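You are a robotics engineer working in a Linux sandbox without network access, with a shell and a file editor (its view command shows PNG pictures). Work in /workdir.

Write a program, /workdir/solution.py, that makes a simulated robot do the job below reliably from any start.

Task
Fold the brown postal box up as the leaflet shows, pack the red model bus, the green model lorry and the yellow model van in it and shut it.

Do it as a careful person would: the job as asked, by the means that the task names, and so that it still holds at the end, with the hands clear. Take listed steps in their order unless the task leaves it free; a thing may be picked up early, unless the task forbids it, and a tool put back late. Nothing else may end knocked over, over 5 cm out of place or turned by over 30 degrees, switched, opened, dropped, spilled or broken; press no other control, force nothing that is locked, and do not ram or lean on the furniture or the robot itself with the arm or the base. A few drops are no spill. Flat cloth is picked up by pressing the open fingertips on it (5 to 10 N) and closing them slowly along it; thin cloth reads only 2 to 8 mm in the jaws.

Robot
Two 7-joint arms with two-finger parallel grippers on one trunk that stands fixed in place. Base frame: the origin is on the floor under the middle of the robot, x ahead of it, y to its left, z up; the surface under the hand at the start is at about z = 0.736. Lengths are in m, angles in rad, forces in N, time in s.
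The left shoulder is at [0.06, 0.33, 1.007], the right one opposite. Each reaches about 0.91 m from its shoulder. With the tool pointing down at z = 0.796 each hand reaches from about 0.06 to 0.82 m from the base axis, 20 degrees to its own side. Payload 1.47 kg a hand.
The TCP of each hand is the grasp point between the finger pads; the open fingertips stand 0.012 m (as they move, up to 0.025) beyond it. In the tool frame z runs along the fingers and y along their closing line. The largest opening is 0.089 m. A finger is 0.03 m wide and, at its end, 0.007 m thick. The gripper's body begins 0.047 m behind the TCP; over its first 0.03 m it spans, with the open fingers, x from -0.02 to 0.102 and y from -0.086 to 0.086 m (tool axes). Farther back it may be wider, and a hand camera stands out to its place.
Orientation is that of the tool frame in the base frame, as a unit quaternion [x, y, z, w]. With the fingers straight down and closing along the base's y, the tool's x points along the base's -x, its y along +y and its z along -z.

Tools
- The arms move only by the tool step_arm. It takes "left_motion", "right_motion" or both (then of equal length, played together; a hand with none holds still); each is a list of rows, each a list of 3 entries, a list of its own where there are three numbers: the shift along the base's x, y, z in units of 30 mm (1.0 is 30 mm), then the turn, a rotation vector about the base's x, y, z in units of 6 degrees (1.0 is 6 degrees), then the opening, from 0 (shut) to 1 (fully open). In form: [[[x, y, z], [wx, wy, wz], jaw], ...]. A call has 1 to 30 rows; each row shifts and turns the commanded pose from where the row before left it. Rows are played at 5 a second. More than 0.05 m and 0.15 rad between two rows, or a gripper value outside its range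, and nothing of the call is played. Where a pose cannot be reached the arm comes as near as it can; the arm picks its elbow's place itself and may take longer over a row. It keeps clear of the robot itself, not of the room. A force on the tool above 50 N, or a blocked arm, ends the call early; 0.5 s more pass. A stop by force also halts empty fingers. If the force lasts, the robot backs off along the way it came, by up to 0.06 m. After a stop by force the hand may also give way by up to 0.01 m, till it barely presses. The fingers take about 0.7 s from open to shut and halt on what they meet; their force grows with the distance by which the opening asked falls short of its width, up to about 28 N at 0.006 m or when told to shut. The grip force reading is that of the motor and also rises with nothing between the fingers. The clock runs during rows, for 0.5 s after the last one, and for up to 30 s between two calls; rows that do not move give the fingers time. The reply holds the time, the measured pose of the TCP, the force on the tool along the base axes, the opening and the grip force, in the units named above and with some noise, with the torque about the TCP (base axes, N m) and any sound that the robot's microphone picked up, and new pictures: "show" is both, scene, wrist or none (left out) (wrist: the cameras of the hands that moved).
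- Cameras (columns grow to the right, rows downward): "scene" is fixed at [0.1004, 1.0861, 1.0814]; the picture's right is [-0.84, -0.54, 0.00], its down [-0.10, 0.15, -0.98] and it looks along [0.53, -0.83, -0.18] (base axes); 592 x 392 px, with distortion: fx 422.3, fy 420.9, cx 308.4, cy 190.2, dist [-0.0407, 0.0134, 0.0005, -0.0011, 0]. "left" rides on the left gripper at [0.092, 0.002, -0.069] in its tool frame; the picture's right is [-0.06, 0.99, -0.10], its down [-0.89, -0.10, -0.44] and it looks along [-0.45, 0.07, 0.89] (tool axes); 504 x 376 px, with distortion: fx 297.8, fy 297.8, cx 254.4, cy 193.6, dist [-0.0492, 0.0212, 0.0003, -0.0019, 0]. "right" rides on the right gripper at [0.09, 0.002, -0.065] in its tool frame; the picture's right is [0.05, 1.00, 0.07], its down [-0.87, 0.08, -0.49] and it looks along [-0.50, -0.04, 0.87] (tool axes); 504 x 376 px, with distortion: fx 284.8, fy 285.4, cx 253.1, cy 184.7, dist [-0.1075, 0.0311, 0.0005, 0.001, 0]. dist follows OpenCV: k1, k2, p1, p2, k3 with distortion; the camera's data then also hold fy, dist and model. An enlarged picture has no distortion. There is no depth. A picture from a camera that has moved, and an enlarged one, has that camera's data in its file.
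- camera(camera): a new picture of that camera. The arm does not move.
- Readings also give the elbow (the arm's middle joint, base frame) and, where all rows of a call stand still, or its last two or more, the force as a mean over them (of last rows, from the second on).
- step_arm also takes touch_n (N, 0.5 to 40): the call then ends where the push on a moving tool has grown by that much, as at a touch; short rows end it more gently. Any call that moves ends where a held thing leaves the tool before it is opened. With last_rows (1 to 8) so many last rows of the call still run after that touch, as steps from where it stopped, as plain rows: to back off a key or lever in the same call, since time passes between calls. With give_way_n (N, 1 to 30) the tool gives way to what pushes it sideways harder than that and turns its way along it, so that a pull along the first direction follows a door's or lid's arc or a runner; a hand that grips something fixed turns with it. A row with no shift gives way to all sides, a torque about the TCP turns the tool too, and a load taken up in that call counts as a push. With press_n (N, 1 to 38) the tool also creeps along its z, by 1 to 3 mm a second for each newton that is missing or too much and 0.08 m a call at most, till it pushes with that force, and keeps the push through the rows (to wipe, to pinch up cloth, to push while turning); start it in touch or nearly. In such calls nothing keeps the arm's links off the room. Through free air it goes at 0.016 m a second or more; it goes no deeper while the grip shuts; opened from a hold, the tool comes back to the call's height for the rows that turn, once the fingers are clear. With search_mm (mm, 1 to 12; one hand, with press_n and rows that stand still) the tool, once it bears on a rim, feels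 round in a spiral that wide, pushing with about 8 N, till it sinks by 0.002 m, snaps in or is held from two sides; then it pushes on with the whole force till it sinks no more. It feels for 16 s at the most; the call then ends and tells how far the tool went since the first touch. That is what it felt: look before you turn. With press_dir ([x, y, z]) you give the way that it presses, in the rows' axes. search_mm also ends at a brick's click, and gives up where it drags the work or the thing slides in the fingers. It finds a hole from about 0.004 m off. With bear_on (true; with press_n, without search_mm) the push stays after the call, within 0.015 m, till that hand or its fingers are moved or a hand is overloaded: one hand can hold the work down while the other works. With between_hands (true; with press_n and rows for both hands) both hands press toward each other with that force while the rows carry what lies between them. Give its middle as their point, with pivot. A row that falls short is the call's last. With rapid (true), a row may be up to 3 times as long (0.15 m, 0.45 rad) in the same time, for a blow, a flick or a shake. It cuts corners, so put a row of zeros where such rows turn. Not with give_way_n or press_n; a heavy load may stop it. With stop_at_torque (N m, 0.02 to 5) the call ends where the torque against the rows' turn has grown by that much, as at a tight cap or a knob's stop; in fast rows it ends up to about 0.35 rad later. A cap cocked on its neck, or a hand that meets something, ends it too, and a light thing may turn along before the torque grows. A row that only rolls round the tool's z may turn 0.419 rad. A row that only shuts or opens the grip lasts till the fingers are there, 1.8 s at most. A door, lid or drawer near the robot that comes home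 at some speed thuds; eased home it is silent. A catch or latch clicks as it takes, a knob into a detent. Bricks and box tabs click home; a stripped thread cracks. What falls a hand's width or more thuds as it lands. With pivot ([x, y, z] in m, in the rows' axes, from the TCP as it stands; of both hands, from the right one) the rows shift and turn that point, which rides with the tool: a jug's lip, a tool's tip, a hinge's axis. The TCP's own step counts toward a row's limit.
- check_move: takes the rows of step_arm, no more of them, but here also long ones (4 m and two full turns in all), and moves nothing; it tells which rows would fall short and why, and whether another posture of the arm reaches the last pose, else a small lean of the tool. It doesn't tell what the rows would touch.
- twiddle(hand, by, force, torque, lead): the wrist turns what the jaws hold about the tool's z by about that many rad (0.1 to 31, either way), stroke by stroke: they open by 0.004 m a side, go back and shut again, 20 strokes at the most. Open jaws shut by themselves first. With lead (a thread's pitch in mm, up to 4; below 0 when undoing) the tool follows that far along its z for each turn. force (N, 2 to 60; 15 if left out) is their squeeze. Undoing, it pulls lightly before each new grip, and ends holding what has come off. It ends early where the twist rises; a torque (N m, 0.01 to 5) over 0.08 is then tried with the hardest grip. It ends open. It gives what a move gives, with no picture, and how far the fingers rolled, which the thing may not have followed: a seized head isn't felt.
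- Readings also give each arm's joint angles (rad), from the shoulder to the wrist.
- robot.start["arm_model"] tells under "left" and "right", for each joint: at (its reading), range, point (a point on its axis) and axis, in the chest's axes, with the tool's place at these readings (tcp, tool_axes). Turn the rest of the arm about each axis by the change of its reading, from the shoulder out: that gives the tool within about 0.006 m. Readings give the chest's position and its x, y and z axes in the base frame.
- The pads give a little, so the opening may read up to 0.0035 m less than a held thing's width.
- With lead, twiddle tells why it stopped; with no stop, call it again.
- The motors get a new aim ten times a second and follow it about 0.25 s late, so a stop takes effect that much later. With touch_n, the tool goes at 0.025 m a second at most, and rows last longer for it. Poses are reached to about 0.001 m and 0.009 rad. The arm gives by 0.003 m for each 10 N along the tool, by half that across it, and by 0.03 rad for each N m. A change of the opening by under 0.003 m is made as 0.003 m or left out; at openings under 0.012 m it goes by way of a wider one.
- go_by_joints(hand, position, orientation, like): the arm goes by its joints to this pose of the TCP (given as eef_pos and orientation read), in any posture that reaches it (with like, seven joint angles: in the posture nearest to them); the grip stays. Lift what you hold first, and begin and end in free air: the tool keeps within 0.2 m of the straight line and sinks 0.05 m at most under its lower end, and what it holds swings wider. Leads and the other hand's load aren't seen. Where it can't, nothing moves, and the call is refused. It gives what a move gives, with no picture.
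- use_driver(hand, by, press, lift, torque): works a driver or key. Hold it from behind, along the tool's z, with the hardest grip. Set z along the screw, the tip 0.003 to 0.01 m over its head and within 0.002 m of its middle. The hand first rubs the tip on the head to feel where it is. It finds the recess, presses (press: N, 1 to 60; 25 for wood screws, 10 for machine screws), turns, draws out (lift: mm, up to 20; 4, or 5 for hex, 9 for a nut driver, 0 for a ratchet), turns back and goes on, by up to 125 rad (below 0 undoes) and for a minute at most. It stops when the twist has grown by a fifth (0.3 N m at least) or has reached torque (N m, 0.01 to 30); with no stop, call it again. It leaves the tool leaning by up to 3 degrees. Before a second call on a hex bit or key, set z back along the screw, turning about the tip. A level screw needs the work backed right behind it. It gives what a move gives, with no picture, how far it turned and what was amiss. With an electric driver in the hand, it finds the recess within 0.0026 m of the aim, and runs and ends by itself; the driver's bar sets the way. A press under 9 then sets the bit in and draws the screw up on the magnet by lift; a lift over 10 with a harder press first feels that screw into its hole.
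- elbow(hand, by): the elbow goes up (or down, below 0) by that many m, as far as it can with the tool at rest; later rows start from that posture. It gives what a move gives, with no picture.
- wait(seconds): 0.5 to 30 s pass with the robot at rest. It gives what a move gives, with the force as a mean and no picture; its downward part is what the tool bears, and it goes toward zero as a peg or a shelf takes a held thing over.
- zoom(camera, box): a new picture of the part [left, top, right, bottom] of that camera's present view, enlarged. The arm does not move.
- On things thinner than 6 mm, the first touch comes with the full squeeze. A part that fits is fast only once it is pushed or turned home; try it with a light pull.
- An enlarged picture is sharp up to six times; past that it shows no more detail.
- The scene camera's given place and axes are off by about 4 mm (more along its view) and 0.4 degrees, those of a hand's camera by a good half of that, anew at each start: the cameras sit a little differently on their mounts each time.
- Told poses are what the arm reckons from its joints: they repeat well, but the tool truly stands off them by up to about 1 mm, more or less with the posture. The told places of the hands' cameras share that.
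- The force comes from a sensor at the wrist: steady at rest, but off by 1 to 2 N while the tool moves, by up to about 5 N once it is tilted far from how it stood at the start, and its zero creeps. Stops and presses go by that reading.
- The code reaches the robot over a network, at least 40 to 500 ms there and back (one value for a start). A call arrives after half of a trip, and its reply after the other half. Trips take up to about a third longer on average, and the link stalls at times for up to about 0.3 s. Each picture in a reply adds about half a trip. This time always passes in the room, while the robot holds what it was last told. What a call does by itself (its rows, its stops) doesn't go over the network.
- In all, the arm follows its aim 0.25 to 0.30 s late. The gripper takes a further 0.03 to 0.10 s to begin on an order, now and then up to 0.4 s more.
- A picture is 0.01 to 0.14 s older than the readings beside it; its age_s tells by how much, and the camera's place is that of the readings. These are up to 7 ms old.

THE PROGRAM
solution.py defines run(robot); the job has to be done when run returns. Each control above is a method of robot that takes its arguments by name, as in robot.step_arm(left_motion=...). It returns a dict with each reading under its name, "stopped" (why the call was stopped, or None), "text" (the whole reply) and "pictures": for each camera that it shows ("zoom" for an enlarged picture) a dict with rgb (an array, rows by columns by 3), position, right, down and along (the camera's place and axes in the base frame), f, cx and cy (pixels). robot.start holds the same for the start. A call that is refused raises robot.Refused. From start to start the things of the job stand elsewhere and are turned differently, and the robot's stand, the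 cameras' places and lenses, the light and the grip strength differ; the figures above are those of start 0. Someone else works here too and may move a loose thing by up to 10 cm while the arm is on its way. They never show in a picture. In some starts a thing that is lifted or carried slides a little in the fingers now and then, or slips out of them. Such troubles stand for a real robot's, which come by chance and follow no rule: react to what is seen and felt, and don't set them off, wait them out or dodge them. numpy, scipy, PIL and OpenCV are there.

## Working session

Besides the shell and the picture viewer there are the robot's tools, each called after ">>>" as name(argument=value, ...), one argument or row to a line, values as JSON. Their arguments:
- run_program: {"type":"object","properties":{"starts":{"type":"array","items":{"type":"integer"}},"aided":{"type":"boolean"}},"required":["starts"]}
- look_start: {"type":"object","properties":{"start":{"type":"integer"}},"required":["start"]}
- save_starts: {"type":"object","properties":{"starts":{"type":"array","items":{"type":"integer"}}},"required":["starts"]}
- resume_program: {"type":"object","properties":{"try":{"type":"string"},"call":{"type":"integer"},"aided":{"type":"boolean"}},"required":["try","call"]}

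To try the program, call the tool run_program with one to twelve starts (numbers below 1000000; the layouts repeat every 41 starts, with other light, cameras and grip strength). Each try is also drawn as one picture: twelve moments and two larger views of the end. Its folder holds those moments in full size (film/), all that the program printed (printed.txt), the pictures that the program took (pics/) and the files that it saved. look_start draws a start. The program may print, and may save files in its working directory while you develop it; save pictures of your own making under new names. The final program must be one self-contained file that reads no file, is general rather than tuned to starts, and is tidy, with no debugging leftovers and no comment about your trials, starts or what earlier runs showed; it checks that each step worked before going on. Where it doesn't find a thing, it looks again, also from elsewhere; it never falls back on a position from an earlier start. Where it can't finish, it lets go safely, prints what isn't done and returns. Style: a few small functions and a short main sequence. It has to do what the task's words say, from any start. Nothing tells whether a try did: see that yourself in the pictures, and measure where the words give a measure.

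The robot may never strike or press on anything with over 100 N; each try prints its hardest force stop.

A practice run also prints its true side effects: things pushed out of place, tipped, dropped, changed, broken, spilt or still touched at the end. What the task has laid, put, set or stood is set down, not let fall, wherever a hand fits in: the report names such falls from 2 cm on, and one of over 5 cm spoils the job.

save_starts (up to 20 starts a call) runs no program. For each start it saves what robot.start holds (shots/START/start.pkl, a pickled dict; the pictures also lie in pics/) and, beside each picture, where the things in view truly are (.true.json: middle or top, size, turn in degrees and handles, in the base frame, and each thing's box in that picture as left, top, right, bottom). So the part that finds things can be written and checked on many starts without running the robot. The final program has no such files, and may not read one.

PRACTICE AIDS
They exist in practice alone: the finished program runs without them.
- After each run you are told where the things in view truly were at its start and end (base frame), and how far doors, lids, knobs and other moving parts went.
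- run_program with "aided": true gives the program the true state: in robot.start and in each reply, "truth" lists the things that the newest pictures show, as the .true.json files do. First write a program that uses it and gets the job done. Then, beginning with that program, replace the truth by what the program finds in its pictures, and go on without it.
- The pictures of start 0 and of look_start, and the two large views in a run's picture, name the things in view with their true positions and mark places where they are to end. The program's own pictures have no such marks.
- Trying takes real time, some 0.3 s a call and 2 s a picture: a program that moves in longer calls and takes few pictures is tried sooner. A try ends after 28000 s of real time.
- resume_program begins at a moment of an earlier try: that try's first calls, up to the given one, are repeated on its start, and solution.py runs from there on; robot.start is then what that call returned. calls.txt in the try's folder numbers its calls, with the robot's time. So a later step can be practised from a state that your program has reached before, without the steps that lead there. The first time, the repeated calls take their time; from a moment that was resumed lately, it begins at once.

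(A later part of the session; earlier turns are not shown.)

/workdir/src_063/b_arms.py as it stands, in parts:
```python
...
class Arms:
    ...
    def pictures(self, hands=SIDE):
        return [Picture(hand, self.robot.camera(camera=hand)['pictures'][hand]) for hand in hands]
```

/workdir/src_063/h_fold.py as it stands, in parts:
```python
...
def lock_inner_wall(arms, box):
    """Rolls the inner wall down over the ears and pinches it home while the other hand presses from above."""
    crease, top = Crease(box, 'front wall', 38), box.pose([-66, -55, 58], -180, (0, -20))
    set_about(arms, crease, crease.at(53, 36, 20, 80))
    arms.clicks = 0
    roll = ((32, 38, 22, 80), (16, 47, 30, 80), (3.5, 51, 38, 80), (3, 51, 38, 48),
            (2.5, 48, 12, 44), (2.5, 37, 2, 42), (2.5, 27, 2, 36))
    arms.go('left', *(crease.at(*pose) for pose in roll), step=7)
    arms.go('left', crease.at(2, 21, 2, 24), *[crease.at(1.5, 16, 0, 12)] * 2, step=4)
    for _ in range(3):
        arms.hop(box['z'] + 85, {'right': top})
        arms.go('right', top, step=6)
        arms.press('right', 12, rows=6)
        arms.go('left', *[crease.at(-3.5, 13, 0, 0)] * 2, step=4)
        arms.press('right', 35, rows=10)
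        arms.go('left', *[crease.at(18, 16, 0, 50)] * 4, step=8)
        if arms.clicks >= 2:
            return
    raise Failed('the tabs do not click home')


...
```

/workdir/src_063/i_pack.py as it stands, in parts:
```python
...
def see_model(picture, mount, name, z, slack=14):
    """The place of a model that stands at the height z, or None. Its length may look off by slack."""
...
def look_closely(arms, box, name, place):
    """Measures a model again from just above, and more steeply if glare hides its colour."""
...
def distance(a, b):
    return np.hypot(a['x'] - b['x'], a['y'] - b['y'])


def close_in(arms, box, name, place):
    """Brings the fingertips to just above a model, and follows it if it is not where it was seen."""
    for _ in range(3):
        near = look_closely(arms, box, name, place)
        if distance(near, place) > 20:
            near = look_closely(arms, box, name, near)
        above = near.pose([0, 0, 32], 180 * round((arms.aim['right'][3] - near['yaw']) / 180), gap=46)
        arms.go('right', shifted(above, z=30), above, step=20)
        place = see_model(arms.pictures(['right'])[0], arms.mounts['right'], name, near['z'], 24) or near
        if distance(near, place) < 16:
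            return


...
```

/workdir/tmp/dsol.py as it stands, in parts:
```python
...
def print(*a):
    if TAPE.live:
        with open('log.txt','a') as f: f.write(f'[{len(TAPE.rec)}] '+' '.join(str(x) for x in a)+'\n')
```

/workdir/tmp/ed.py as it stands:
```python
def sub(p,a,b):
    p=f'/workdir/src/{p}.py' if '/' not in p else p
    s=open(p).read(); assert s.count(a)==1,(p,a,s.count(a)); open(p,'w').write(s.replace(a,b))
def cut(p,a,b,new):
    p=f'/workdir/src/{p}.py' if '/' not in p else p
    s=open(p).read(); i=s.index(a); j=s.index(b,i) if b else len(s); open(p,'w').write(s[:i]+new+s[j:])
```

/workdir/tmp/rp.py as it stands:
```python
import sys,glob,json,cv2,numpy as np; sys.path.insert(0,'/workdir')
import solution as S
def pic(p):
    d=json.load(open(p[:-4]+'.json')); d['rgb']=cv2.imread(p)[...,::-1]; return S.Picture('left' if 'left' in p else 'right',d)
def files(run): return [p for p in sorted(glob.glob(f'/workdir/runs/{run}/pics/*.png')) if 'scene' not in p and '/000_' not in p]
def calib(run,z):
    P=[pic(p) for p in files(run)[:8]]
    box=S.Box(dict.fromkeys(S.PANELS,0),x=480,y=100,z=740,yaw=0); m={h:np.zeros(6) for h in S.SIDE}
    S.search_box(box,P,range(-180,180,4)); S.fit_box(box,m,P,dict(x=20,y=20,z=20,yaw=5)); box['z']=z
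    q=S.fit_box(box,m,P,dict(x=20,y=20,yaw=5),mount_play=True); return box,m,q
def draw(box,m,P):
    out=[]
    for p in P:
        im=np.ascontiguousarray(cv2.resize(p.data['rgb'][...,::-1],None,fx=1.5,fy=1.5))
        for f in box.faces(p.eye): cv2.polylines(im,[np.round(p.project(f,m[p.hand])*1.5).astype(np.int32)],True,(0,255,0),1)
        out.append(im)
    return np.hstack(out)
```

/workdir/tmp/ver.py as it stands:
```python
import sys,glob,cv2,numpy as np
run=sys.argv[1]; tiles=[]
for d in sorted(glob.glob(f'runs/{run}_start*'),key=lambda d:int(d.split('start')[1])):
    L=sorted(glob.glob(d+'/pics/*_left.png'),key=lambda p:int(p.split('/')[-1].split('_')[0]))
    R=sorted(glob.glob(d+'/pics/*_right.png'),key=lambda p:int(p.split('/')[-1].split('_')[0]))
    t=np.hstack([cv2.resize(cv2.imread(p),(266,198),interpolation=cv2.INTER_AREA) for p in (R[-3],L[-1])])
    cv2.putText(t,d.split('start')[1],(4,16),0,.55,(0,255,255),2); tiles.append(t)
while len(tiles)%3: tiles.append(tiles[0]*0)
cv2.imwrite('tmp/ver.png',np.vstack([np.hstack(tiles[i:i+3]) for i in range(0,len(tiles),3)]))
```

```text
truly, at the start (base frame, m): brown postal box middle [0.502, -0.038, 0.746], turned -141.0 degrees; red model bus middle [0.472, -0.306, 0.765], turned 110.0 degrees; brown postal box inside top [0.503, -0.039, 0.748], turned -141.0 degrees; green model lorry middle [0.349, -0.264, 0.764], turned 36.0 degrees; yellow model van middle [0.418, -0.257, 0.765], turned 69.0 degrees; brown postal box front wall middle [0.442, 0.038, 0.746], turned to -0.0 degrees (shut 90.0, open 0.0); light tent light switch middle [0.409, -0.598, 0.85], turned to -10.0 degrees (shut -10.0, open 10.0); brown postal box wall top middle [0.424, 0.061, 0.746], turned to -0.0 degrees (shut 90.0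, open 0.0); brown postal box right side middle [0.415, -0.108, 0.746], turned to -0.0 degrees (shut 90.0, open 0.0); brown postal box right front ear middle [0.354, -0.031, 0.746], turned to -0.0 degrees (shut 90.0, open 0.0); brown postal box inner wall middle [0.406, 0.083, 0.746], turned to -0.0 degrees (shut 90.0, open 0.0); brown postal box back wall middle [0.563, -0.114, 0.746], turned to -0.0 degrees (shut 90.0, open 0.0); brown postal box left side middle [0.59, 0.032, 0.746], turned to -0.0 degrees (shut 90.0, open 0.0); brown postal box left front ear middle [0.529, 0.108, 0.746], turned to -0.0 degrees (shut 90.0, open 0.0); brown postal box right back ear middle [0.475, -0.183, 0.746], turned to 0.0 degrees (shut 90.0, open 0.0); brown postal box left back ear middle [0.65, -0.044, 0.746], turned to 0.0 degrees (shut 90.0, open 0.0)
truly, at the end (base frame, m): brown postal box left lid wing middle [0.366, 0.178, 0.777], turned to 97.8 degrees (shut 90.0, open 0.0); brown postal box right lid wing middle [0.363, 0.019, 0.777], turned to 96.5 degrees (shut 90.0, open 0.0); brown postal box left side middle [0.361, 0.185, 0.772], turned to 89.5 degrees (shut 90.0, open 0.0); brown postal box right side middle [0.359, 0.012, 0.772], turned to 89.5 degrees (shut 90.0, open 0.0); brown postal box lid middle [0.367, 0.099, 0.796], turned to 93.3 degrees (shut 90.0, open 0.0); brown postal box back wall middle [0.433, 0.098, 0.772], turned to 87.6 degrees (shut 90.0, open 0.0); brown postal box wall top middle [0.292, 0.1, 0.798], turned to 86.9 degrees (shut 90.0, open 0.0); brown postal box lid flap middle [0.3, 0.099, 0.774], turned to 86.5 degrees (shut 90.0, open 0.0); brown postal box inner wall middle [0.296, 0.099, 0.773], turned to 92.3 degrees (shut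 90.0, open 0.0); brown postal box front wall middle [0.288, 0.1, 0.772], turned to 89.4 degrees (shut 90.0, open 0.0); model board middle [0.412, -0.284, 0.749], turned 64.0 degrees; small yellow t-shirt middle [0.626, 0.457, 0.775], its own corners (two of the hem, then the upper outer ends) [[0.571, 0.445, 0.746], [0.588, 0.506, 0.746], [0.615, 0.553, 0.746], [0.669, 0.435, 0.746]], the middle of its top edge [0.618, 0.509, 0.778], 21% lying open; postal box leaflet middle [0.826, 0.3, 0.877], turned -91.0 degrees
truly, parts that move: brown postal box front wall turns from 90 (shut) to 0 (open) degrees: -0 at the start, -0 to 90.6 on the way, 89.4 at the end; light tent light switch turns from -10 (shut) to 10 (open) degrees: -10 at the start, -10 to -10 on the way, -10 at the end; brown postal box wall top turns from 90 (shut) to 0 (open) degrees: -0 at the start, -0.1 to 88.2 on the way, 86.9 at the end; brown postal box right side turns from 90 (shut) to 0 (open) degrees: -0 at the start, -0 to 152.1 on the way, 89.5 at the end; brown postal box right front ear turns from 90 (shut) to 0 (open) degrees: -0 at the start, -49.2 to 158.8 on the way, 89.6 at the end; brown postal box inner wall turns from 90 (shut) to 0 (open) degrees: -0 at the start, -0 to 140.2 on the way, 92.3 at the end; brown postal box back wall turns from 90 (shut) to 0 (open) degrees: -0 at the start, -0 to 90.5 on the way, 87.6 at the end; brown postal box left side turns from 90 (shut) to 0 (open) degrees: -0 at the start, -0 to 149.2 on the way, 89.5 at the end
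```

```bash
cd /workdir; python3 tmp/ver.py 064; python3 - <<'EOF'
import glob,cv2,numpy as np,json
rows=[]
for s in (3061,3068,3070,3071):
    P=sorted(glob.glob(f'/workdir/runs/064_start{s}/pics/*_right.png')); Ln={int(p.split('/')[-1][:3]) for p in glob.glob(f'/workdir/runs/064_start{s}/pics/*_left.png')}
    P=[p for p in P[10:] if int(p.split('/')[-1][:3])-1 not in Ln]
    z=[json.load(open(p[:-3]+'json'))['position'][2] for p in P]
    P=[p for p,h in zip(P,z) if h<min(z)+.02]
    T=[]
    for p in P[:5]:
        t=cv2.resize(cv2.imread(p),(266,198),interpolation=cv2.INTER_AREA); cv2.putText(t,f'{s} '+p.split('/')[-1][:3],(4,16),0,.55,(0,255,255),2); T.append(t)
    while len(T)%5: T.append(T[0]*0)
    rows.append(np.hstack(T))
cv2.imwrite('/workdir/tmp/a.png',np.vstack(rows))
EOF
```

```text
(no output)
```

View /workdir/tmp/ver.png

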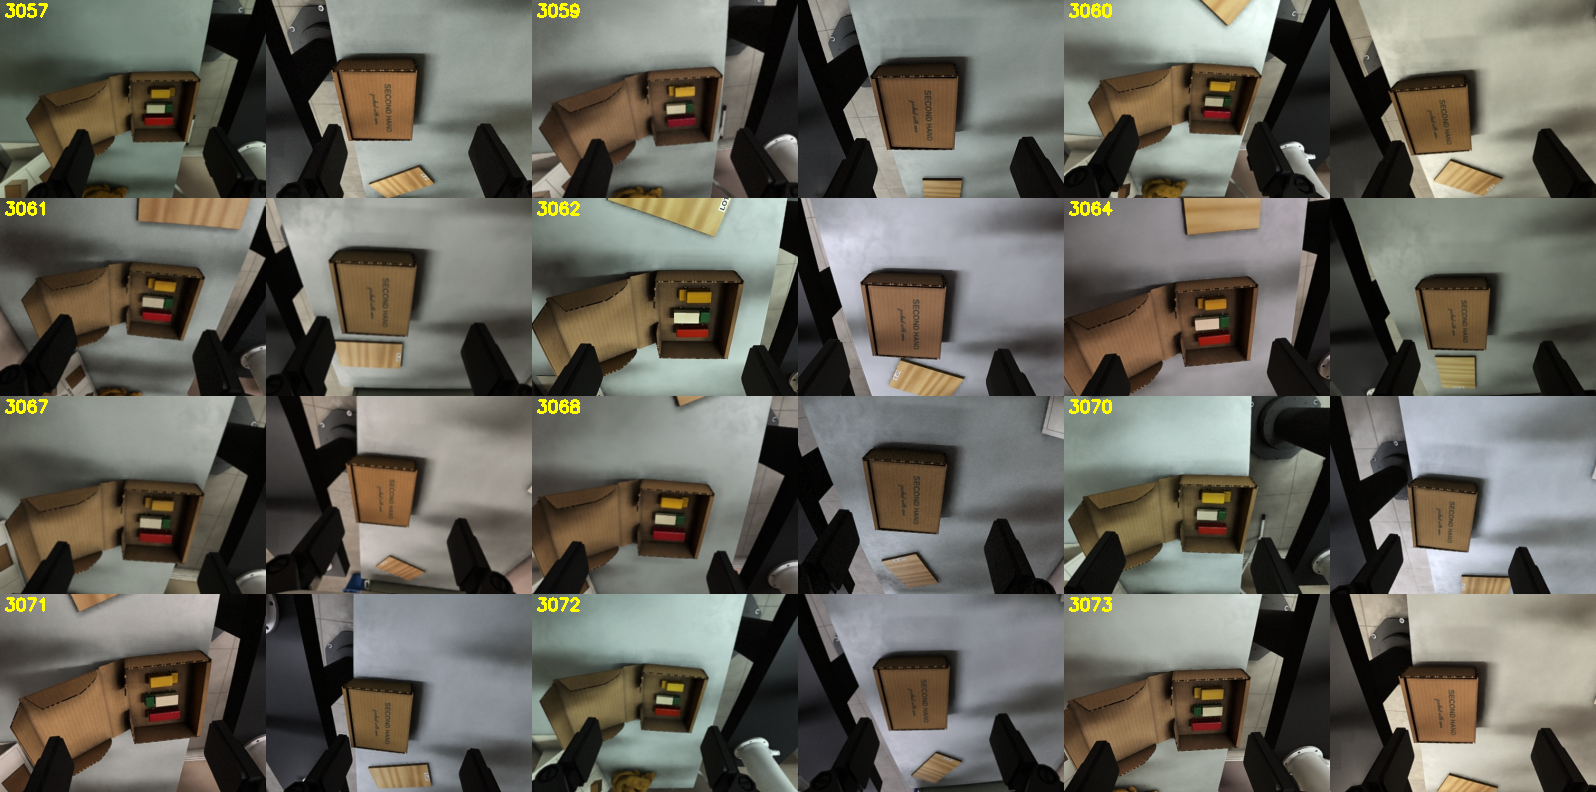

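View /workdir/tmp/a.png

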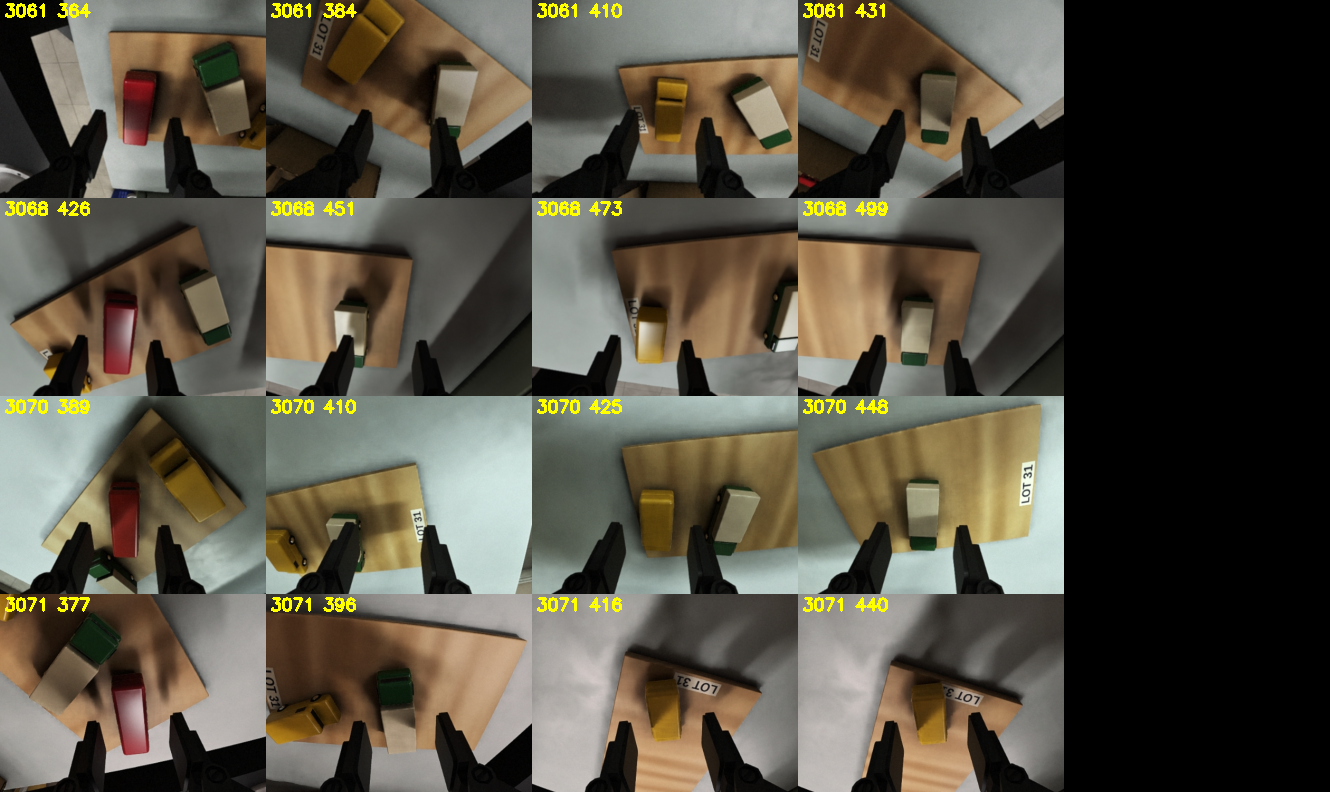

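```bash
cd /workdir; python3 - <<'EOF'
import sys; sys.path.insert(0,'tmp')
from ed import *
sub('i_pack', """    for _ in range(3):
        near = look_closely(arms, box, name, place)
""", """    for again in (False, True, True):
        near = look_closely(arms, box, name, place)
""")
sub('i_pack', """        place = see_model(arms.pictures(['right'])[0], arms.mounts['right'], name, near['z'], 24) or near
        if distance(near, place) < 16:
            return
""", """        seen = see_model(arms.pictures(['right'])[0], arms.mounts['right'], name, near['z'], 24)
        # If a finger hides it from here, two looks from higher up have to agree.
        if (seen or again) and distance(near, seen or place) < 16:
            return
        place = seen or near
""")
EOF
./mk2 final && cp -r src src_065; cd tmp; cat > t46.py <<'EOF'
from rp import *
import os
for d in sorted(glob.glob('/workdir/runs/06[234]_*')):
    P=sorted(glob.glob(d+'/pics/*_right.png')); Ln={int(p.split('/')[-1][:3]) for p in glob.glob(d+'/pics/*_left.png')}
    P=[p for p in P[10:] if int(p.split('/')[-1][:3])-1 not in Ln]
    z=[json.load(open(p[:-3]+'json'))['position'][2] for p in P]; o=[]
    for p,h in zip(P,z):
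        if h<min(z)+.02:
            q=pic(p); mid=q.eye[:2]+90*q.axes[2][:2]/np.linalg.norm(q.axes[2][:2])
            r=[(np.hypot(f['x']-mid[0],f['y']-mid[1]),n) for n in S.MODELS if (f:=S.see_model(q,np.zeros(6),n,h*1000-122,24))]
            o.append(min(r)[1] if r and min(r)[0]<25 else 'NONE'+p.split('/')[-1][:3])
    print(os.path.basename(d)[9:],*o,end=' | ')
EOF
python3 t46.py
```

```text
2009 bus NONE411 van | 2010 bus lorry van | 2011 bus van lorry | 2012 bus NONE426 lorry | 2014 NONE381 NONE400 van | 2016 bus lorry van | 2021 bus lorry van | 2028 bus NONE406 van | 2031 NONE386 van bus | 2040 bus van NONE446 | 2041 van lorry bus | 40 NONE344 lorry van | 3038 bus NONE384 NONE405 | 3040 bus NONE400 van | 3042 bus lorry van | 3043 bus NONE419 van | 3044 bus NONE378 van | 3047 bus NONE426 NONE446 van | 3048 bus lorry van | 3049 bus lorry van | 3050 bus lorry van | 3051 bus NONE376 van lorry | 3054 bus NONE384 NONE404 | 3055 bus lorry van | 3057 NONE385 lorry van | 3059 NONE354 lorry van | 3060 bus NONE428 van | 3061 bus NONE384 van NONE431 | 3062 NONE378 NONE397 van | 3064 bus NONE401 NONE423 | 3067 NONE389 NONE415 van | 3068 bus NONE451 NONE473 lorry | 3070 bus NONE410 van NONE448 | 3071 bus lorry van van | 3072 NONE379 lorry van | 3073 bus lorry NONE422 | 
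```

>>> run_program(
  starts=[4100,4101,4103,4111,4112,4118,4119,4124,4127,4129,4135,4140],
)

```text
start 4100: the program ran to its end; ended at 1017 s after 466 calls; force stops 0; side effects: none; picture: runs/065_start4100/film.png
truly, at the start (base frame, m): brown postal box middle [0.596, 0.17, 0.738], turned -88.0 degrees; red model bus middle [0.505, -0.164, 0.755], turned -89.0 degrees; brown postal box inside top [0.597, 0.17, 0.739], turned -88.0 degrees; green model lorry middle [0.561, -0.149, 0.756], turned 75.0 degrees; yellow model van middle [0.455, -0.15, 0.756], turned -73.0 degrees; brown postal box inner wall middle [0.441, 0.166, 0.738], turned to -0.0 degrees (shut 90.0, open 0.0); brown postal box wall top middle [0.47, 0.167, 0.738], turned to -0.0 degrees (shut 90.0, open 0.0); brown postal box front wall middle [0.499, 0.167, 0.738], turned to -0.0 degrees (shut 90.0, open 0.0); brown postal box left front ear middle [0.495, 0.279, 0.738], turned to -0.0 degrees (shut 90.0, open 0.0); model board middle [0.5, -0.164, 0.741], turned -89.0 degrees; brown postal box right front ear middle [0.501, 0.056, 0.738], turned to -0.0 degrees (shut 90.0, open 0.0); brown postal box left side middle [0.593, 0.282, 0.738], turned to -0.0 degrees (shut 90.0, open 0.0); brown postal box right side middle [0.599, 0.058, 0.738], turned to -0.0 degrees (shut 90.0, open 0.0); brown postal box back wall middle [0.693, 0.173, 0.738], turned to -0.0 degrees (shut 90.0, open 0.0); brown postal box left back ear middle [0.689, 0.285, 0.738], turned to 0.0 degrees (shut 90.0, open 0.0); brown postal box right back ear middle [0.696, 0.061, 0.738], turned to 0.0 degrees (shut 90.0, open 0.0)
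truly, at the end (base frame, m): brown postal box left lid wing middle [0.471, 0.231, 0.767], turned to 97.1 degrees (shut 90.0, open 0.0); brown postal box left side middle [0.469, 0.238, 0.764], turned to 89.6 degrees (shut 90.0, open 0.0); brown postal box right lid wing middle [0.454, 0.072, 0.767], turned to 94.5 degrees (shut 90.0, open 0.0); brown postal box right side middle [0.451, 0.066, 0.764], turned to 89.5 degrees (shut 90.0, open 0.0); brown postal box lid middle [0.465, 0.152, 0.786], turned to 92.4 degrees (shut 90.0, open 0.0); brown postal box wall top middle [0.392, 0.159, 0.789], turned to 85.1 degrees (shut 90.0, open 0.0); brown postal box back wall middle [0.531, 0.145, 0.764], turned to 89.7 degrees (shut 90.0, open 0.0); brown postal box lid flap middle [0.399, 0.159, 0.763], turned to 87.7 degrees (shut 90.0, open 0.0); brown postal box inner wall middle [0.396, 0.159, 0.764], turned to 94.0 degrees (shut 90.0, open 0.0); brown postal box front wall middle [0.388, 0.16, 0.764], turned to 89.5 degrees (shut 90.0, open 0.0); model board middle [0.501, -0.164, 0.741], turned -89.0 degrees
truly, parts that move: brown postal box inner wall turns from 90 (shut) to 0 (open) degrees: -0 at the start, -1.2 to 144.6 on the way, 94 at the end; brown postal box wall top turns from 90 (shut) to 0 (open) degrees: -0 at the start, -0.8 to 86.7 on the way, 85.1 at the end; brown postal box front wall turns from 90 (shut) to 0 (open) degrees: -0 at the start, -0 to 90.6 on the way, 89.5 at the end; brown postal box left front ear turns from 90 (shut) to 0 (open) degrees: -0 at the start, -32.6 to 157.6 on the way, 89.6 at the end; brown postal box right front ear turns from 90 (shut) to 0 (open) degrees: -0 at the start, -34.6 to 158.6 on the way, 89.6 at the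 end; brown postal box left side turns from 90 (shut) to 0 (open) degrees: -0 at the start, -0 to 148 on the way, 89.6 at the end; brown postal box right side turns from 90 (shut) to 0 (open) degrees: -0 at the start, -0 to 148.4 on the way, 89.5 at the end; brown postal box back wall turns from 90 (shut) to 0 (open) degrees: -0 at the start, -1 to 90.5 on the way, 89.7 at the end
A step was broken off: the van is not in the grip.

start 4101: the program ran to its end; ended at 1068 s after 413 calls; force stops 0; side effects: none; picture: runs/065_start4101/film.png
truly, at the start (base frame, m): brown postal box middle [0.415, 0.256, 0.749], turned -71.0 degrees; red model bus middle [0.52, 0.014, 0.766], turned 96.0 degrees; brown postal box inside top [0.416, 0.256, 0.75], turned -71.0 degrees; green model lorry middle [0.457, -0.014, 0.766], turned 43.0 degrees; yellow model van middle [0.395, 0.018, 0.767], turned -97.0 degrees; model board middle [0.45, 0.0, 0.751], turned -92.0 degrees; brown postal box left back ear middle [0.469, 0.393, 0.749], turned to 0.0 degrees (shut 90.0, open 0.0); brown postal box left lid wing middle [0.563, 0.415, 0.749], turned to 0.0 degrees (shut 90.0, open 0.0); brown postal box right front ear middle [0.359, 0.118, 0.749], turned to -0.0 degrees (shut 90.0, open 0.0); brown postal box left side middle [0.378, 0.362, 0.749], turned to -0.0 degrees (shut 90.0, open 0.0); brown postal box back wall middle [0.506, 0.288, 0.749], turned to -0.0 degrees (shut 90.0, open 0.0); brown postal box lid middle [0.593, 0.318, 0.749], turned to 0.0 degrees (shut 90.0, open 0.0); brown postal box right side middle [0.452, 0.15, 0.749], turned to -0.0 degrees (shut 90.0, open 0.0); brown postal box lid flap middle [0.676, 0.347, 0.749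], turned to 0.0 degrees (shut 90.0, open 0.0); brown postal box left front ear middle [0.286, 0.329, 0.749], turned to -0.0 degrees (shut 90.0, open 0.0); brown postal box right lid wing middle [0.63, 0.224, 0.749], turned to 0.0 degrees (shut 90.0, open 0.0)
truly, at the end (base frame, m): brown postal box middle [0.447, 0.211, 0.749], turned -99.0 degrees; brown postal box lid middle [0.453, 0.21, 0.797], turned to 92.3 degrees (shut 90.0, open 0.0); brown postal box left lid wing middle [0.463, 0.288, 0.778], turned to 98.2 degrees (shut 90.0, open 0.0); brown postal box left side middle [0.462, 0.296, 0.774], turned to 89.6 degrees (shut 90.0, open 0.0); brown postal box wall top middle [0.38, 0.222, 0.8], turned to 85.2 degrees (shut 90.0, open 0.0); brown postal box back wall middle [0.518, 0.199, 0.774], turned to 89.7 degrees (shut 90.0, open 0.0); brown postal box right lid wing middle [0.437, 0.133, 0.778], turned to 100.8 degrees (shut 90.0, open 0.0); brown postal box right side middle [0.433, 0.125, 0.774], turned to 89.4 degrees (shut 90.0, open 0.0); brown postal box right back ear middle [0.505, 0.142, 0.774], turned to 89.6 degrees (shut 90.0, open 0.0); model board middle [0.45, 0.001, 0.751], turned -92.0 degrees; brown postal box lid flap middle [0.387, 0.221, 0.774], turned to 87.9 degrees (shut 90.0, open 0.0); brown postal box inner wall middle [0.384, 0.221, 0.775], turned to 93.9 degrees (shut 90.0, open 0.0); brown postal box front wall middle [0.377, 0.223, 0.774], turned to 89.5 degrees (shut 90.0, open 0.0)
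truly, parts that move: brown postal box left back ear turns from 90 (shut) to 0 (open) degrees: 0 at the start, -31.1 to 158.3 on the way, 89.6 at the end; brown postal box left lid wing turns from 90 (shut) to 0 (open) degrees: 0 at the start, 0 to 167.3 on the way, 98.2 at the end; brown postal box right front ear turns from 90 (shut) to 0 (open) degrees: -0 at the start, -52.8 to 159 on the way, 89.6 at the end; brown postal box left side turns from 90 (shut) to 0 (open) degrees: -0 at the start, -0 to 147.6 on the way, 89.6 at the end; brown postal box back wall turns from 90 (shut) to 0 (open) degrees: -0 at the start, -0 to 90.5 on the way, 89.7 at the end; brown postal box lid turns from 90 (shut) to 0 (open) degrees: 0 at the start, -0.5 to 92.3 on the way, 92.3 at the end; brown postal box right side turns from 90 (shut) to 0 (open) degrees: -0 at the start, -0 to 153.1 on the way, 89.4 at the end; brown postal box lid flap turns from 90 (shut) to 0 (open) degrees: 0 at the start, 0 to 138.8 on the way, 87.9 at the end
A step was broken off: the lorry is not in the grip.

start 4103: the program ran to its end; ended at 1002 s after 430 calls; force stops 0; side effects: none; picture: runs/065_start4103/film.png
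truly, at the start (base frame, m): brown postal box middle [0.434, 0.306, 0.738], turned 31.0 degrees; red model bus middle [0.365, -0.086, 0.756], turned 135.0 degrees; brown postal box inside top [0.433, 0.307, 0.739], turned 31.0 degrees; green model lorry middle [0.44, -0.045, 0.757], turned -26.0 degrees; yellow model van middle [0.474, -0.003, 0.757], turned -170.0 degrees; model board middle [0.429, -0.04, 0.741], turned 129.0 degrees; brown postal box inner wall middle [0.515, 0.174, 0.738], turned to -0.0 degrees (shut 90.0, open 0.0); brown postal box back wall middle [0.384, 0.389, 0.738], turned to -0.0 degrees (shut 90.0, open 0.0); brown postal box wall top middle [0.5, 0.198, 0.738], turned to -0.0 degrees (shut 90.0, open 0.0); brown postal box left back ear middle [0.288, 0.33, 0.738], turned to 0.0 degrees (shut 90.0, open 0.0); brown postal box lid middle [0.336, 0.468, 0.738], turned to 0.0 degrees (shut 90.0, open 0.0); brown postal box right back ear middle [0.48, 0.447, 0.738], turned to 0.0 degrees (shut 90.0, open 0.0); brown postal box left side middle [0.338, 0.248, 0.738], turned to -0.0 degrees (shut 90.0, open 0.0); brown postal box front wall middle [0.485, 0.223, 0.738], turned to -0.0 degrees (shut 90.0, open 0.0); brown postal box left front ear middle [0.389, 0.164, 0.738], turned to -0.0 degrees (shut 90.0, open 0.0); brown postal box right side middle [0.53, 0.364, 0.738], turned to -0.0 degrees (shut 90.0, open 0.0)
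truly, at the end (base frame, m): brown postal box left back ear middle [0.383, 0.248, 0.763], turned to 89.6 degrees (shut 90.0, open 0.0); brown postal box right lid wing middle [0.372, 0.096, 0.767], turned to 99.0 degrees (shut 90.0, open 0.0); brown postal box right side middle [0.372, 0.088, 0.763], turned to 89.5 degrees (shut 90.0, open 0.0); brown postal box lid middle [0.345, 0.171, 0.786], turned to 92.3 degrees (shut 90.0, open 0.0); brown postal box back wall middle [0.407, 0.195, 0.763], turned to 89.8 degrees (shut 90.0, open 0.0); brown postal box left lid wing middle [0.314, 0.244, 0.767], turned to 97.2 degrees (shut 90.0, open 0.0); brown postal box left side middle [0.309, 0.249, 0.763], turned to 89.7 degrees (shut 90.0, open 0.0); model board middle [0.429, -0.04, 0.741], turned 129.0 degrees; brown postal box wall top middle [0.277, 0.144, 0.789], turned to 85.3 degrees (shut 90.0, open 0.0); brown postal box inner wall middle [0.28, 0.145, 0.764], turned to 93.9 degrees (shut 90.0, open 0.0); brown postal box lid flap middle [0.284, 0.146, 0.763], turned to 87.9 degrees (shut 90.0, open 0.0); brown postal box front wall middle [0.274, 0.142, 0.763], turned to 89.5 degrees (shut 90.0, open 0.0)
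truly, parts that move: brown postal box inner wall turns from 90 (shut) to 0 (open) degrees: -0 at the start, -0 to 139.8 on the way, 93.9 at the end; brown postal box back wall turns from 90 (shut) to 0 (open) degrees: -0 at the start, -0.2 to 90.5 on the way, 89.8 at the end; brown postal box wall top turns from 90 (shut) to 0 (open) degrees: -0 at the start, -0.7 to 86.7 on the way, 85.3 at the end; brown postal box left back ear turns from 90 (shut) to 0 (open) degrees: 0 at the start, -27.9 to 159.9 on the way, 89.6 at the end; brown postal box lid turns from 90 (shut) to 0 (open) degrees: 0 at the start, -0.5 to 92.3 on the way, 92.3 at the end; brown postal box right back ear turns from 90 (shut) to 0 (open) degrees: 0 at the start, -49.4 to 159.3 on the way, 89.6 at the end; brown postal box left side turns from 90 (shut) to 0 (open) degrees: -0 at the start, -0 to 146.9 on the way, 89.7 at the end; brown postal box front wall turns from 90 (shut) to 0 (open) degrees: -0 at the start, -0 to 90.5 on the way, 89.5 at the end

start 4111: the program ran to its end; ended at 1146 s after 453 calls; force stops 0; side effects: none; picture: runs/065_start4111/film.png
truly, at the start (base frame, m): brown postal box middle [0.576, 0.028, 0.745], turned 46.0 degrees; red model bus middle [0.455, -0.193, 0.763], turned -149.0 degrees; brown postal box inside top [0.575, 0.029, 0.747], turned 46.0 degrees; green model lorry middle [0.478, -0.249, 0.763], turned 77.0 degrees; yellow model van middle [0.518, -0.272, 0.764], turned 74.0 degrees; brown postal box lid middle [0.44, 0.159, 0.745], turned to 0.0 degrees (shut 90.0, open 0.0); brown postal box back wall middle [0.506, 0.095, 0.745], turned to -0.0 degrees (shut 90.0, open 0.0); brown postal box left lid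 wing middle [0.367, 0.088, 0.745], turned to 0.0 degrees (shut 90.0, open 0.0); brown postal box left back ear middle [0.429, 0.014, 0.745], turned to 0.0 degrees (shut 90.0, open 0.0); brown postal box lid flap middle [0.377, 0.22, 0.745], turned to 0.0 degrees (shut 90.0, open 0.0); brown postal box right lid wing middle [0.508, 0.234, 0.745], turned to 0.0 degrees (shut 90.0, open 0.0); brown postal box right back ear middle [0.584, 0.176, 0.745], turned to 0.0 degrees (shut 90.0, open 0.0); brown postal box left side middle [0.498, -0.053, 0.745], turned to -0.0 degrees (shut 90.0, open 0.0); model board middle [0.486, -0.247, 0.748], turned 24.0 degrees; brown postal box right side middle [0.654, 0.109, 0.745], turned to -0.0 degrees (shut 90.0, open 0.0); brown postal box front wall middle [0.646, -0.04, 0.745], turned to -0.0 degrees (shut 90.0, open 0.0)
truly, at the end (base frame, m): brown postal box left lid wing middle [0.385, 0.179, 0.776], turned to 98.2 degrees (shut 90.0, open 0.0); brown postal box right lid wing middle [0.384, 0.02, 0.776], turned to 97.4 degrees (shut 90.0, open 0.0); brown postal box left side middle [0.381, 0.186, 0.771], turned to 89.8 degrees (shut 90.0, open 0.0); brown postal box right side middle [0.38, 0.013, 0.771], turned to 89.5 degrees (shut 90.0, open 0.0); brown postal box lid middle [0.387, 0.099, 0.795], turned to 93.3 degrees (shut 90.0, open 0.0); brown postal box back wall middle [0.453, 0.099, 0.771], turned to 87.6 degrees (shut 90.0, open 0.0); brown postal box wall top middle [0.312, 0.1, 0.797], turned to 86.8 degrees (shut 90.0, open 0.0); brown postal box lid flap middle [0.32, 0.1, 0.773], turned to 86.4 degrees (shut 90.0, open 0.0); brown postal box inner wall middle [0.316, 0.1, 0.772], turned to 92.4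 degrees (shut 90.0, open 0.0); brown postal box front wall middle [0.308, 0.1, 0.771], turned to 89.4 degrees (shut 90.0, open 0.0); model board middle [0.486, -0.247, 0.748], turned 24.0 degrees; small yellow t-shirt middle [0.621, 0.544, 0.774], its own corners (two of the hem, then the upper outer ends) [[0.566, 0.53, 0.745], [0.581, 0.592, 0.745], [0.607, 0.64, 0.745], [0.665, 0.524, 0.745]], the middle of its top edge [0.611, 0.595, 0.777], 21% lying open
truly, parts that move: brown postal box lid turns from 90 (shut) to 0 (open) degrees: 0 at the start, -0.5 to 93.3 on the way, 93.3 at the end; brown postal box back wall turns from 90 (shut) to 0 (open) degrees: -0 at the start, -0.5 to 90.5 on the way, 87.6 at the end; brown postal box left lid wing turns from 90 (shut) to 0 (open) degrees: 0 at the start, 0 to 166.9 on the way, 98.2 at the end; brown postal box left back ear turns from 90 (shut) to 0 (open) degrees: 0 at the start, -33.1 to 159.9 on the way, 89.5 at the end; brown postal box lid flap turns from 90 (shut) to 0 (open) degrees: 0 at the start, 0 to 138 on the way, 86.4 at the end; brown postal box right lid wing turns from 90 (shut) to 0 (open) degrees: 0 at the start, 0 to 165.8 on the way, 97.4 at the end; brown postal box right back ear turns from 90 (shut) to 0 (open) degrees: 0 at the start, -48.7 to 158.9 on the way, 89.4 at the end; brown postal box left side turns from 90 (shut) to 0 (open) degrees: -0 at the start, -0 to 148.1 on the way, 89.8 at the end

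start 4112: the program ran to its end; ended at 924 s after 402 calls; force stops 0; side effects: none; picture: runs/065_start4112/film.png
truly, at the start (base frame, m): brown postal box middle [0.572, 0.149, 0.747], turned -91.0 degrees; red model bus middle [0.661, -0.153, 0.765], turned -123.0 degrees; brown postal box inside top [0.573, 0.149, 0.748], turned -91.0 degrees; green model lorry middle [0.547, -0.069, 0.764], turned -135.0 degrees; yellow model van middle [0.622, -0.097, 0.765], turned -63.0 degrees; light tent light switch middle [0.532, -0.418, 0.849], turned to -10.0 degrees (shut -10.0, open 10.0); brown postal box left front ear middle [0.476, 0.262, 0.747], turned to -0.0 degrees (shut 90.0, open 0.0); brown postal box inner wall middle [0.417, 0.151, 0.747], turned to -0.0 degrees (shut 90.0, open 0.0); brown postal box wall top middle [0.446, 0.151, 0.747], turned to -0.0 degrees (shut 90.0, open 0.0); model board middle [0.607, -0.118, 0.75], turned 53.0 degrees; brown postal box front wall middle [0.474, 0.15, 0.747], turned to -0.0 degrees (shut 90.0, open 0.0); brown postal box right front ear middle [0.473, 0.038, 0.747], turned to -0.0 degrees (shut 90.0, open 0.0); brown postal box left side middle [0.573, 0.261, 0.747], turned to -0.0 degrees (shut 90.0, open 0.0); brown postal box right side middle [0.57, 0.037, 0.747], turned to -0.0 degrees (shut 90.0, open 0.0); brown postal box left back ear middle [0.67, 0.26, 0.747], turned to 0.0 degrees (shut 90.0, open 0.0); brown postal box right back ear middle [0.667, 0.036, 0.747], turned to 0.0 degrees (shut 90.0, open 0.0)
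truly, at the end (base frame, m): brown postal box middle [0.446, 0.145, 0.747], turned -93.0 degrees; brown postal box left lid wing middle [0.453, 0.224, 0.778], turned to 97.3 degrees (shut 90.0, open 0.0); brown postal box right lid wing middle [0.446, 0.065, 0.778], turned to 97.0 degrees (shut 90.0, open 0.0); brown postal box left side middle [0.45, 0.232, 0.772], turned to 89.4 degrees (shut 90.0, open 0.0); brown postal box right side middle [0.442, 0.058, 0.772], turned to 89.4 degrees (shut 90.0, open 0.0); brown postal box lid middle [0.453, 0.145, 0.797], turned to 92.7 degrees (shut 90.0, open 0.0); brown postal box back wall middle [0.518, 0.142, 0.772], turned to 87.6 degrees (shut 90.0, open 0.0); brown postal box wall top middle [0.377, 0.148, 0.798], turned to 86.1 degrees (shut 90.0, open 0.0); brown postal box lid flap middle [0.385, 0.148, 0.776], turned to 87.0 degrees (shut 90.0, open 0.0); brown postal box inner wall middle [0.381, 0.148, 0.773], turned to 93.1 degrees (shut 90.0, open 0.0); brown postal box front wall middle [0.374, 0.148, 0.772], turned to 89.4 degrees (shut 90.0, open 0.0); model board middle [0.608, -0.118, 0.75], turned 53.0 degrees
truly, parts that move: light tent light switch turns from -10 (shut) to 10 (open) degrees: -10 at the start, -10 to -10 on the way, -10 at the end; brown postal box left front ear turns from 90 (shut) to 0 (open) degrees: -0 at the start, -28.4 to 159.1 on the way, 89.6 at the end; brown postal box inner wall turns from 90 (shut) to 0 (open) degrees: -0 at the start, -0.6 to 144.9 on the way, 93.1 at the end; brown postal box wall top turns from 90 (shut) to 0 (open) degrees: -0 at the start, -0.5 to 87.3 on the way, 86.1 at the end; brown postal box front wall turns from 90 (shut) to 0 (open)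 degrees: -0 at the start, -0 to 90.6 on the way, 89.4 at the end; brown postal box right front ear turns from 90 (shut) to 0 (open) degrees: -0 at the start, -34.6 to 159.4 on the way, 89.6 at the end; brown postal box left side turns from 90 (shut) to 0 (open) degrees: -0 at the start, -0 to 147 on the way, 89.4 at the end; brown postal box right side turns from 90 (shut) to 0 (open) degrees: -0 at the start, -0 to 148.4 on the way, 89.4 at the end

start 4118: the program ran to its end; ended at 1001 s after 414 calls; force stops 0; side effects: none; picture: runs/065_start4118/film.png
truly, at the start (base frame, m): brown postal box middle [0.518, 0.186, 0.738], turned -166.0 degrees; red model bus middle [0.503, -0.198, 0.756], turned 57.0 degrees; brown postal box inside top [0.518, 0.184, 0.74], turned -166.0 degrees; green model lorry middle [0.42, -0.098, 0.757], turned -90.0 degrees; yellow model van middle [0.457, -0.149, 0.757], turned -132.0 degrees; brown postal box right side middle [0.409, 0.158, 0.738], turned to -0.0 degrees (shut 90.0, open 0.0); model board middle [0.442, -0.164, 0.741], turned -140.0 degrees; brown postal box right back ear middle [0.433, 0.064, 0.738], turned to 0.0 degrees (shut 90.0, open 0.0); brown postal box right front ear middle [0.385, 0.253, 0.738], turned to -0.0 degrees (shut 90.0, open 0.0); brown postal box back wall middle [0.542, 0.092, 0.738], turned to -0.0 degrees (shut 90.0, open 0.0); brown postal box front wall middle [0.494, 0.28, 0.738], turned to -0.0 degrees (shut 90.0, open 0.0); brown postal box wall top middle [0.487, 0.308, 0.738], turned to -0.0 degrees (shut 90.0, open 0.0); light tent light switch middle [0.479, -0.446, 0.84], turned to -10.0 degrees (shut -10.0, open 10.0); brown postal box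 right lid wing middle [0.467, -0.026, 0.738], turned to 0.0 degrees (shut 90.0, open 0.0); brown postal box inner wall middle [0.48, 0.336, 0.738], turned to -0.0 degrees (shut 90.0, open 0.0); brown postal box lid flap middle [0.586, -0.082, 0.738], turned to 0.0 degrees (shut 90.0, open 0.0)
truly, at the end (base frame, m): brown postal box right lid wing middle [0.388, 0.036, 0.77], turned to 98.1 degrees (shut 90.0, open 0.0); brown postal box left lid wing middle [0.388, 0.195, 0.77], turned to 97.1 degrees (shut 90.0, open 0.0); brown postal box right side middle [0.384, 0.029, 0.764], turned to 89.4 degrees (shut 90.0, open 0.0); brown postal box left side middle [0.384, 0.202, 0.764], turned to 89.5 degrees (shut 90.0, open 0.0); brown postal box lid middle [0.391, 0.116, 0.789], turned to 92.5 degrees (shut 90.0, open 0.0); brown postal box back wall middle [0.457, 0.116, 0.764], turned to 87.6 degrees (shut 90.0, open 0.0); brown postal box wall top middle [0.315, 0.116, 0.789], turned to 85.8 degrees (shut 90.0, open 0.0); brown postal box lid flap middle [0.324, 0.116, 0.768], turned to 87.2 degrees (shut 90.0, open 0.0); brown postal box inner wall middle [0.319, 0.116, 0.764], turned to 93.4 degrees (shut 90.0, open 0.0); brown postal box front wall middle [0.312, 0.116, 0.764], turned to 89.4 degrees (shut 90.0, open 0.0); model board middle [0.442, -0.164, 0.741], turned -140.0 degrees
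truly, parts that move: brown postal box right side turns from 90 (shut) to 0 (open) degrees: -0 at the start, -0 to 150.4 on the way, 89.4 at the end; brown postal box right back ear turns from 90 (shut) to 0 (open) degrees: 0 at the start, -42.6 to 158.9 on the way, 89.4 at the end; brown postal box right front ear turns from 90 (shut) to 0 (open) degrees: -0 at the start, -42.6 to 157.9 on the way, 89.6 at the end; brown postal box back wall turns from 90 (shut) to 0 (open) degrees: -0 at the start, -0.1 to 90.5 on the way, 87.6 at the end; brown postal box front wall turns from 90 (shut) to 0 (open) degrees: -0 at the start, -0 to 90.6 on the way, 89.4 at the end; brown postal box wall top turns from 90 (shut) to 0 (open) degrees: -0 at the start, -1.9 to 87.3 on the way, 85.8 at the end; light tent light switch turns from -10 (shut) to 10 (open) degrees: -10 at the start, -10 to -10 on the way, -10 at the end; brown postal box right lid wing turns from 90 (shut) to 0 (open) degrees: 0 at the start, 0 to 167.2 on the way, 98.1 at the end

start 4119: the program ran to its end; ended at 1067 s after 418 calls; force stops 0; side effects: none; picture: runs/065_start4119/film.png
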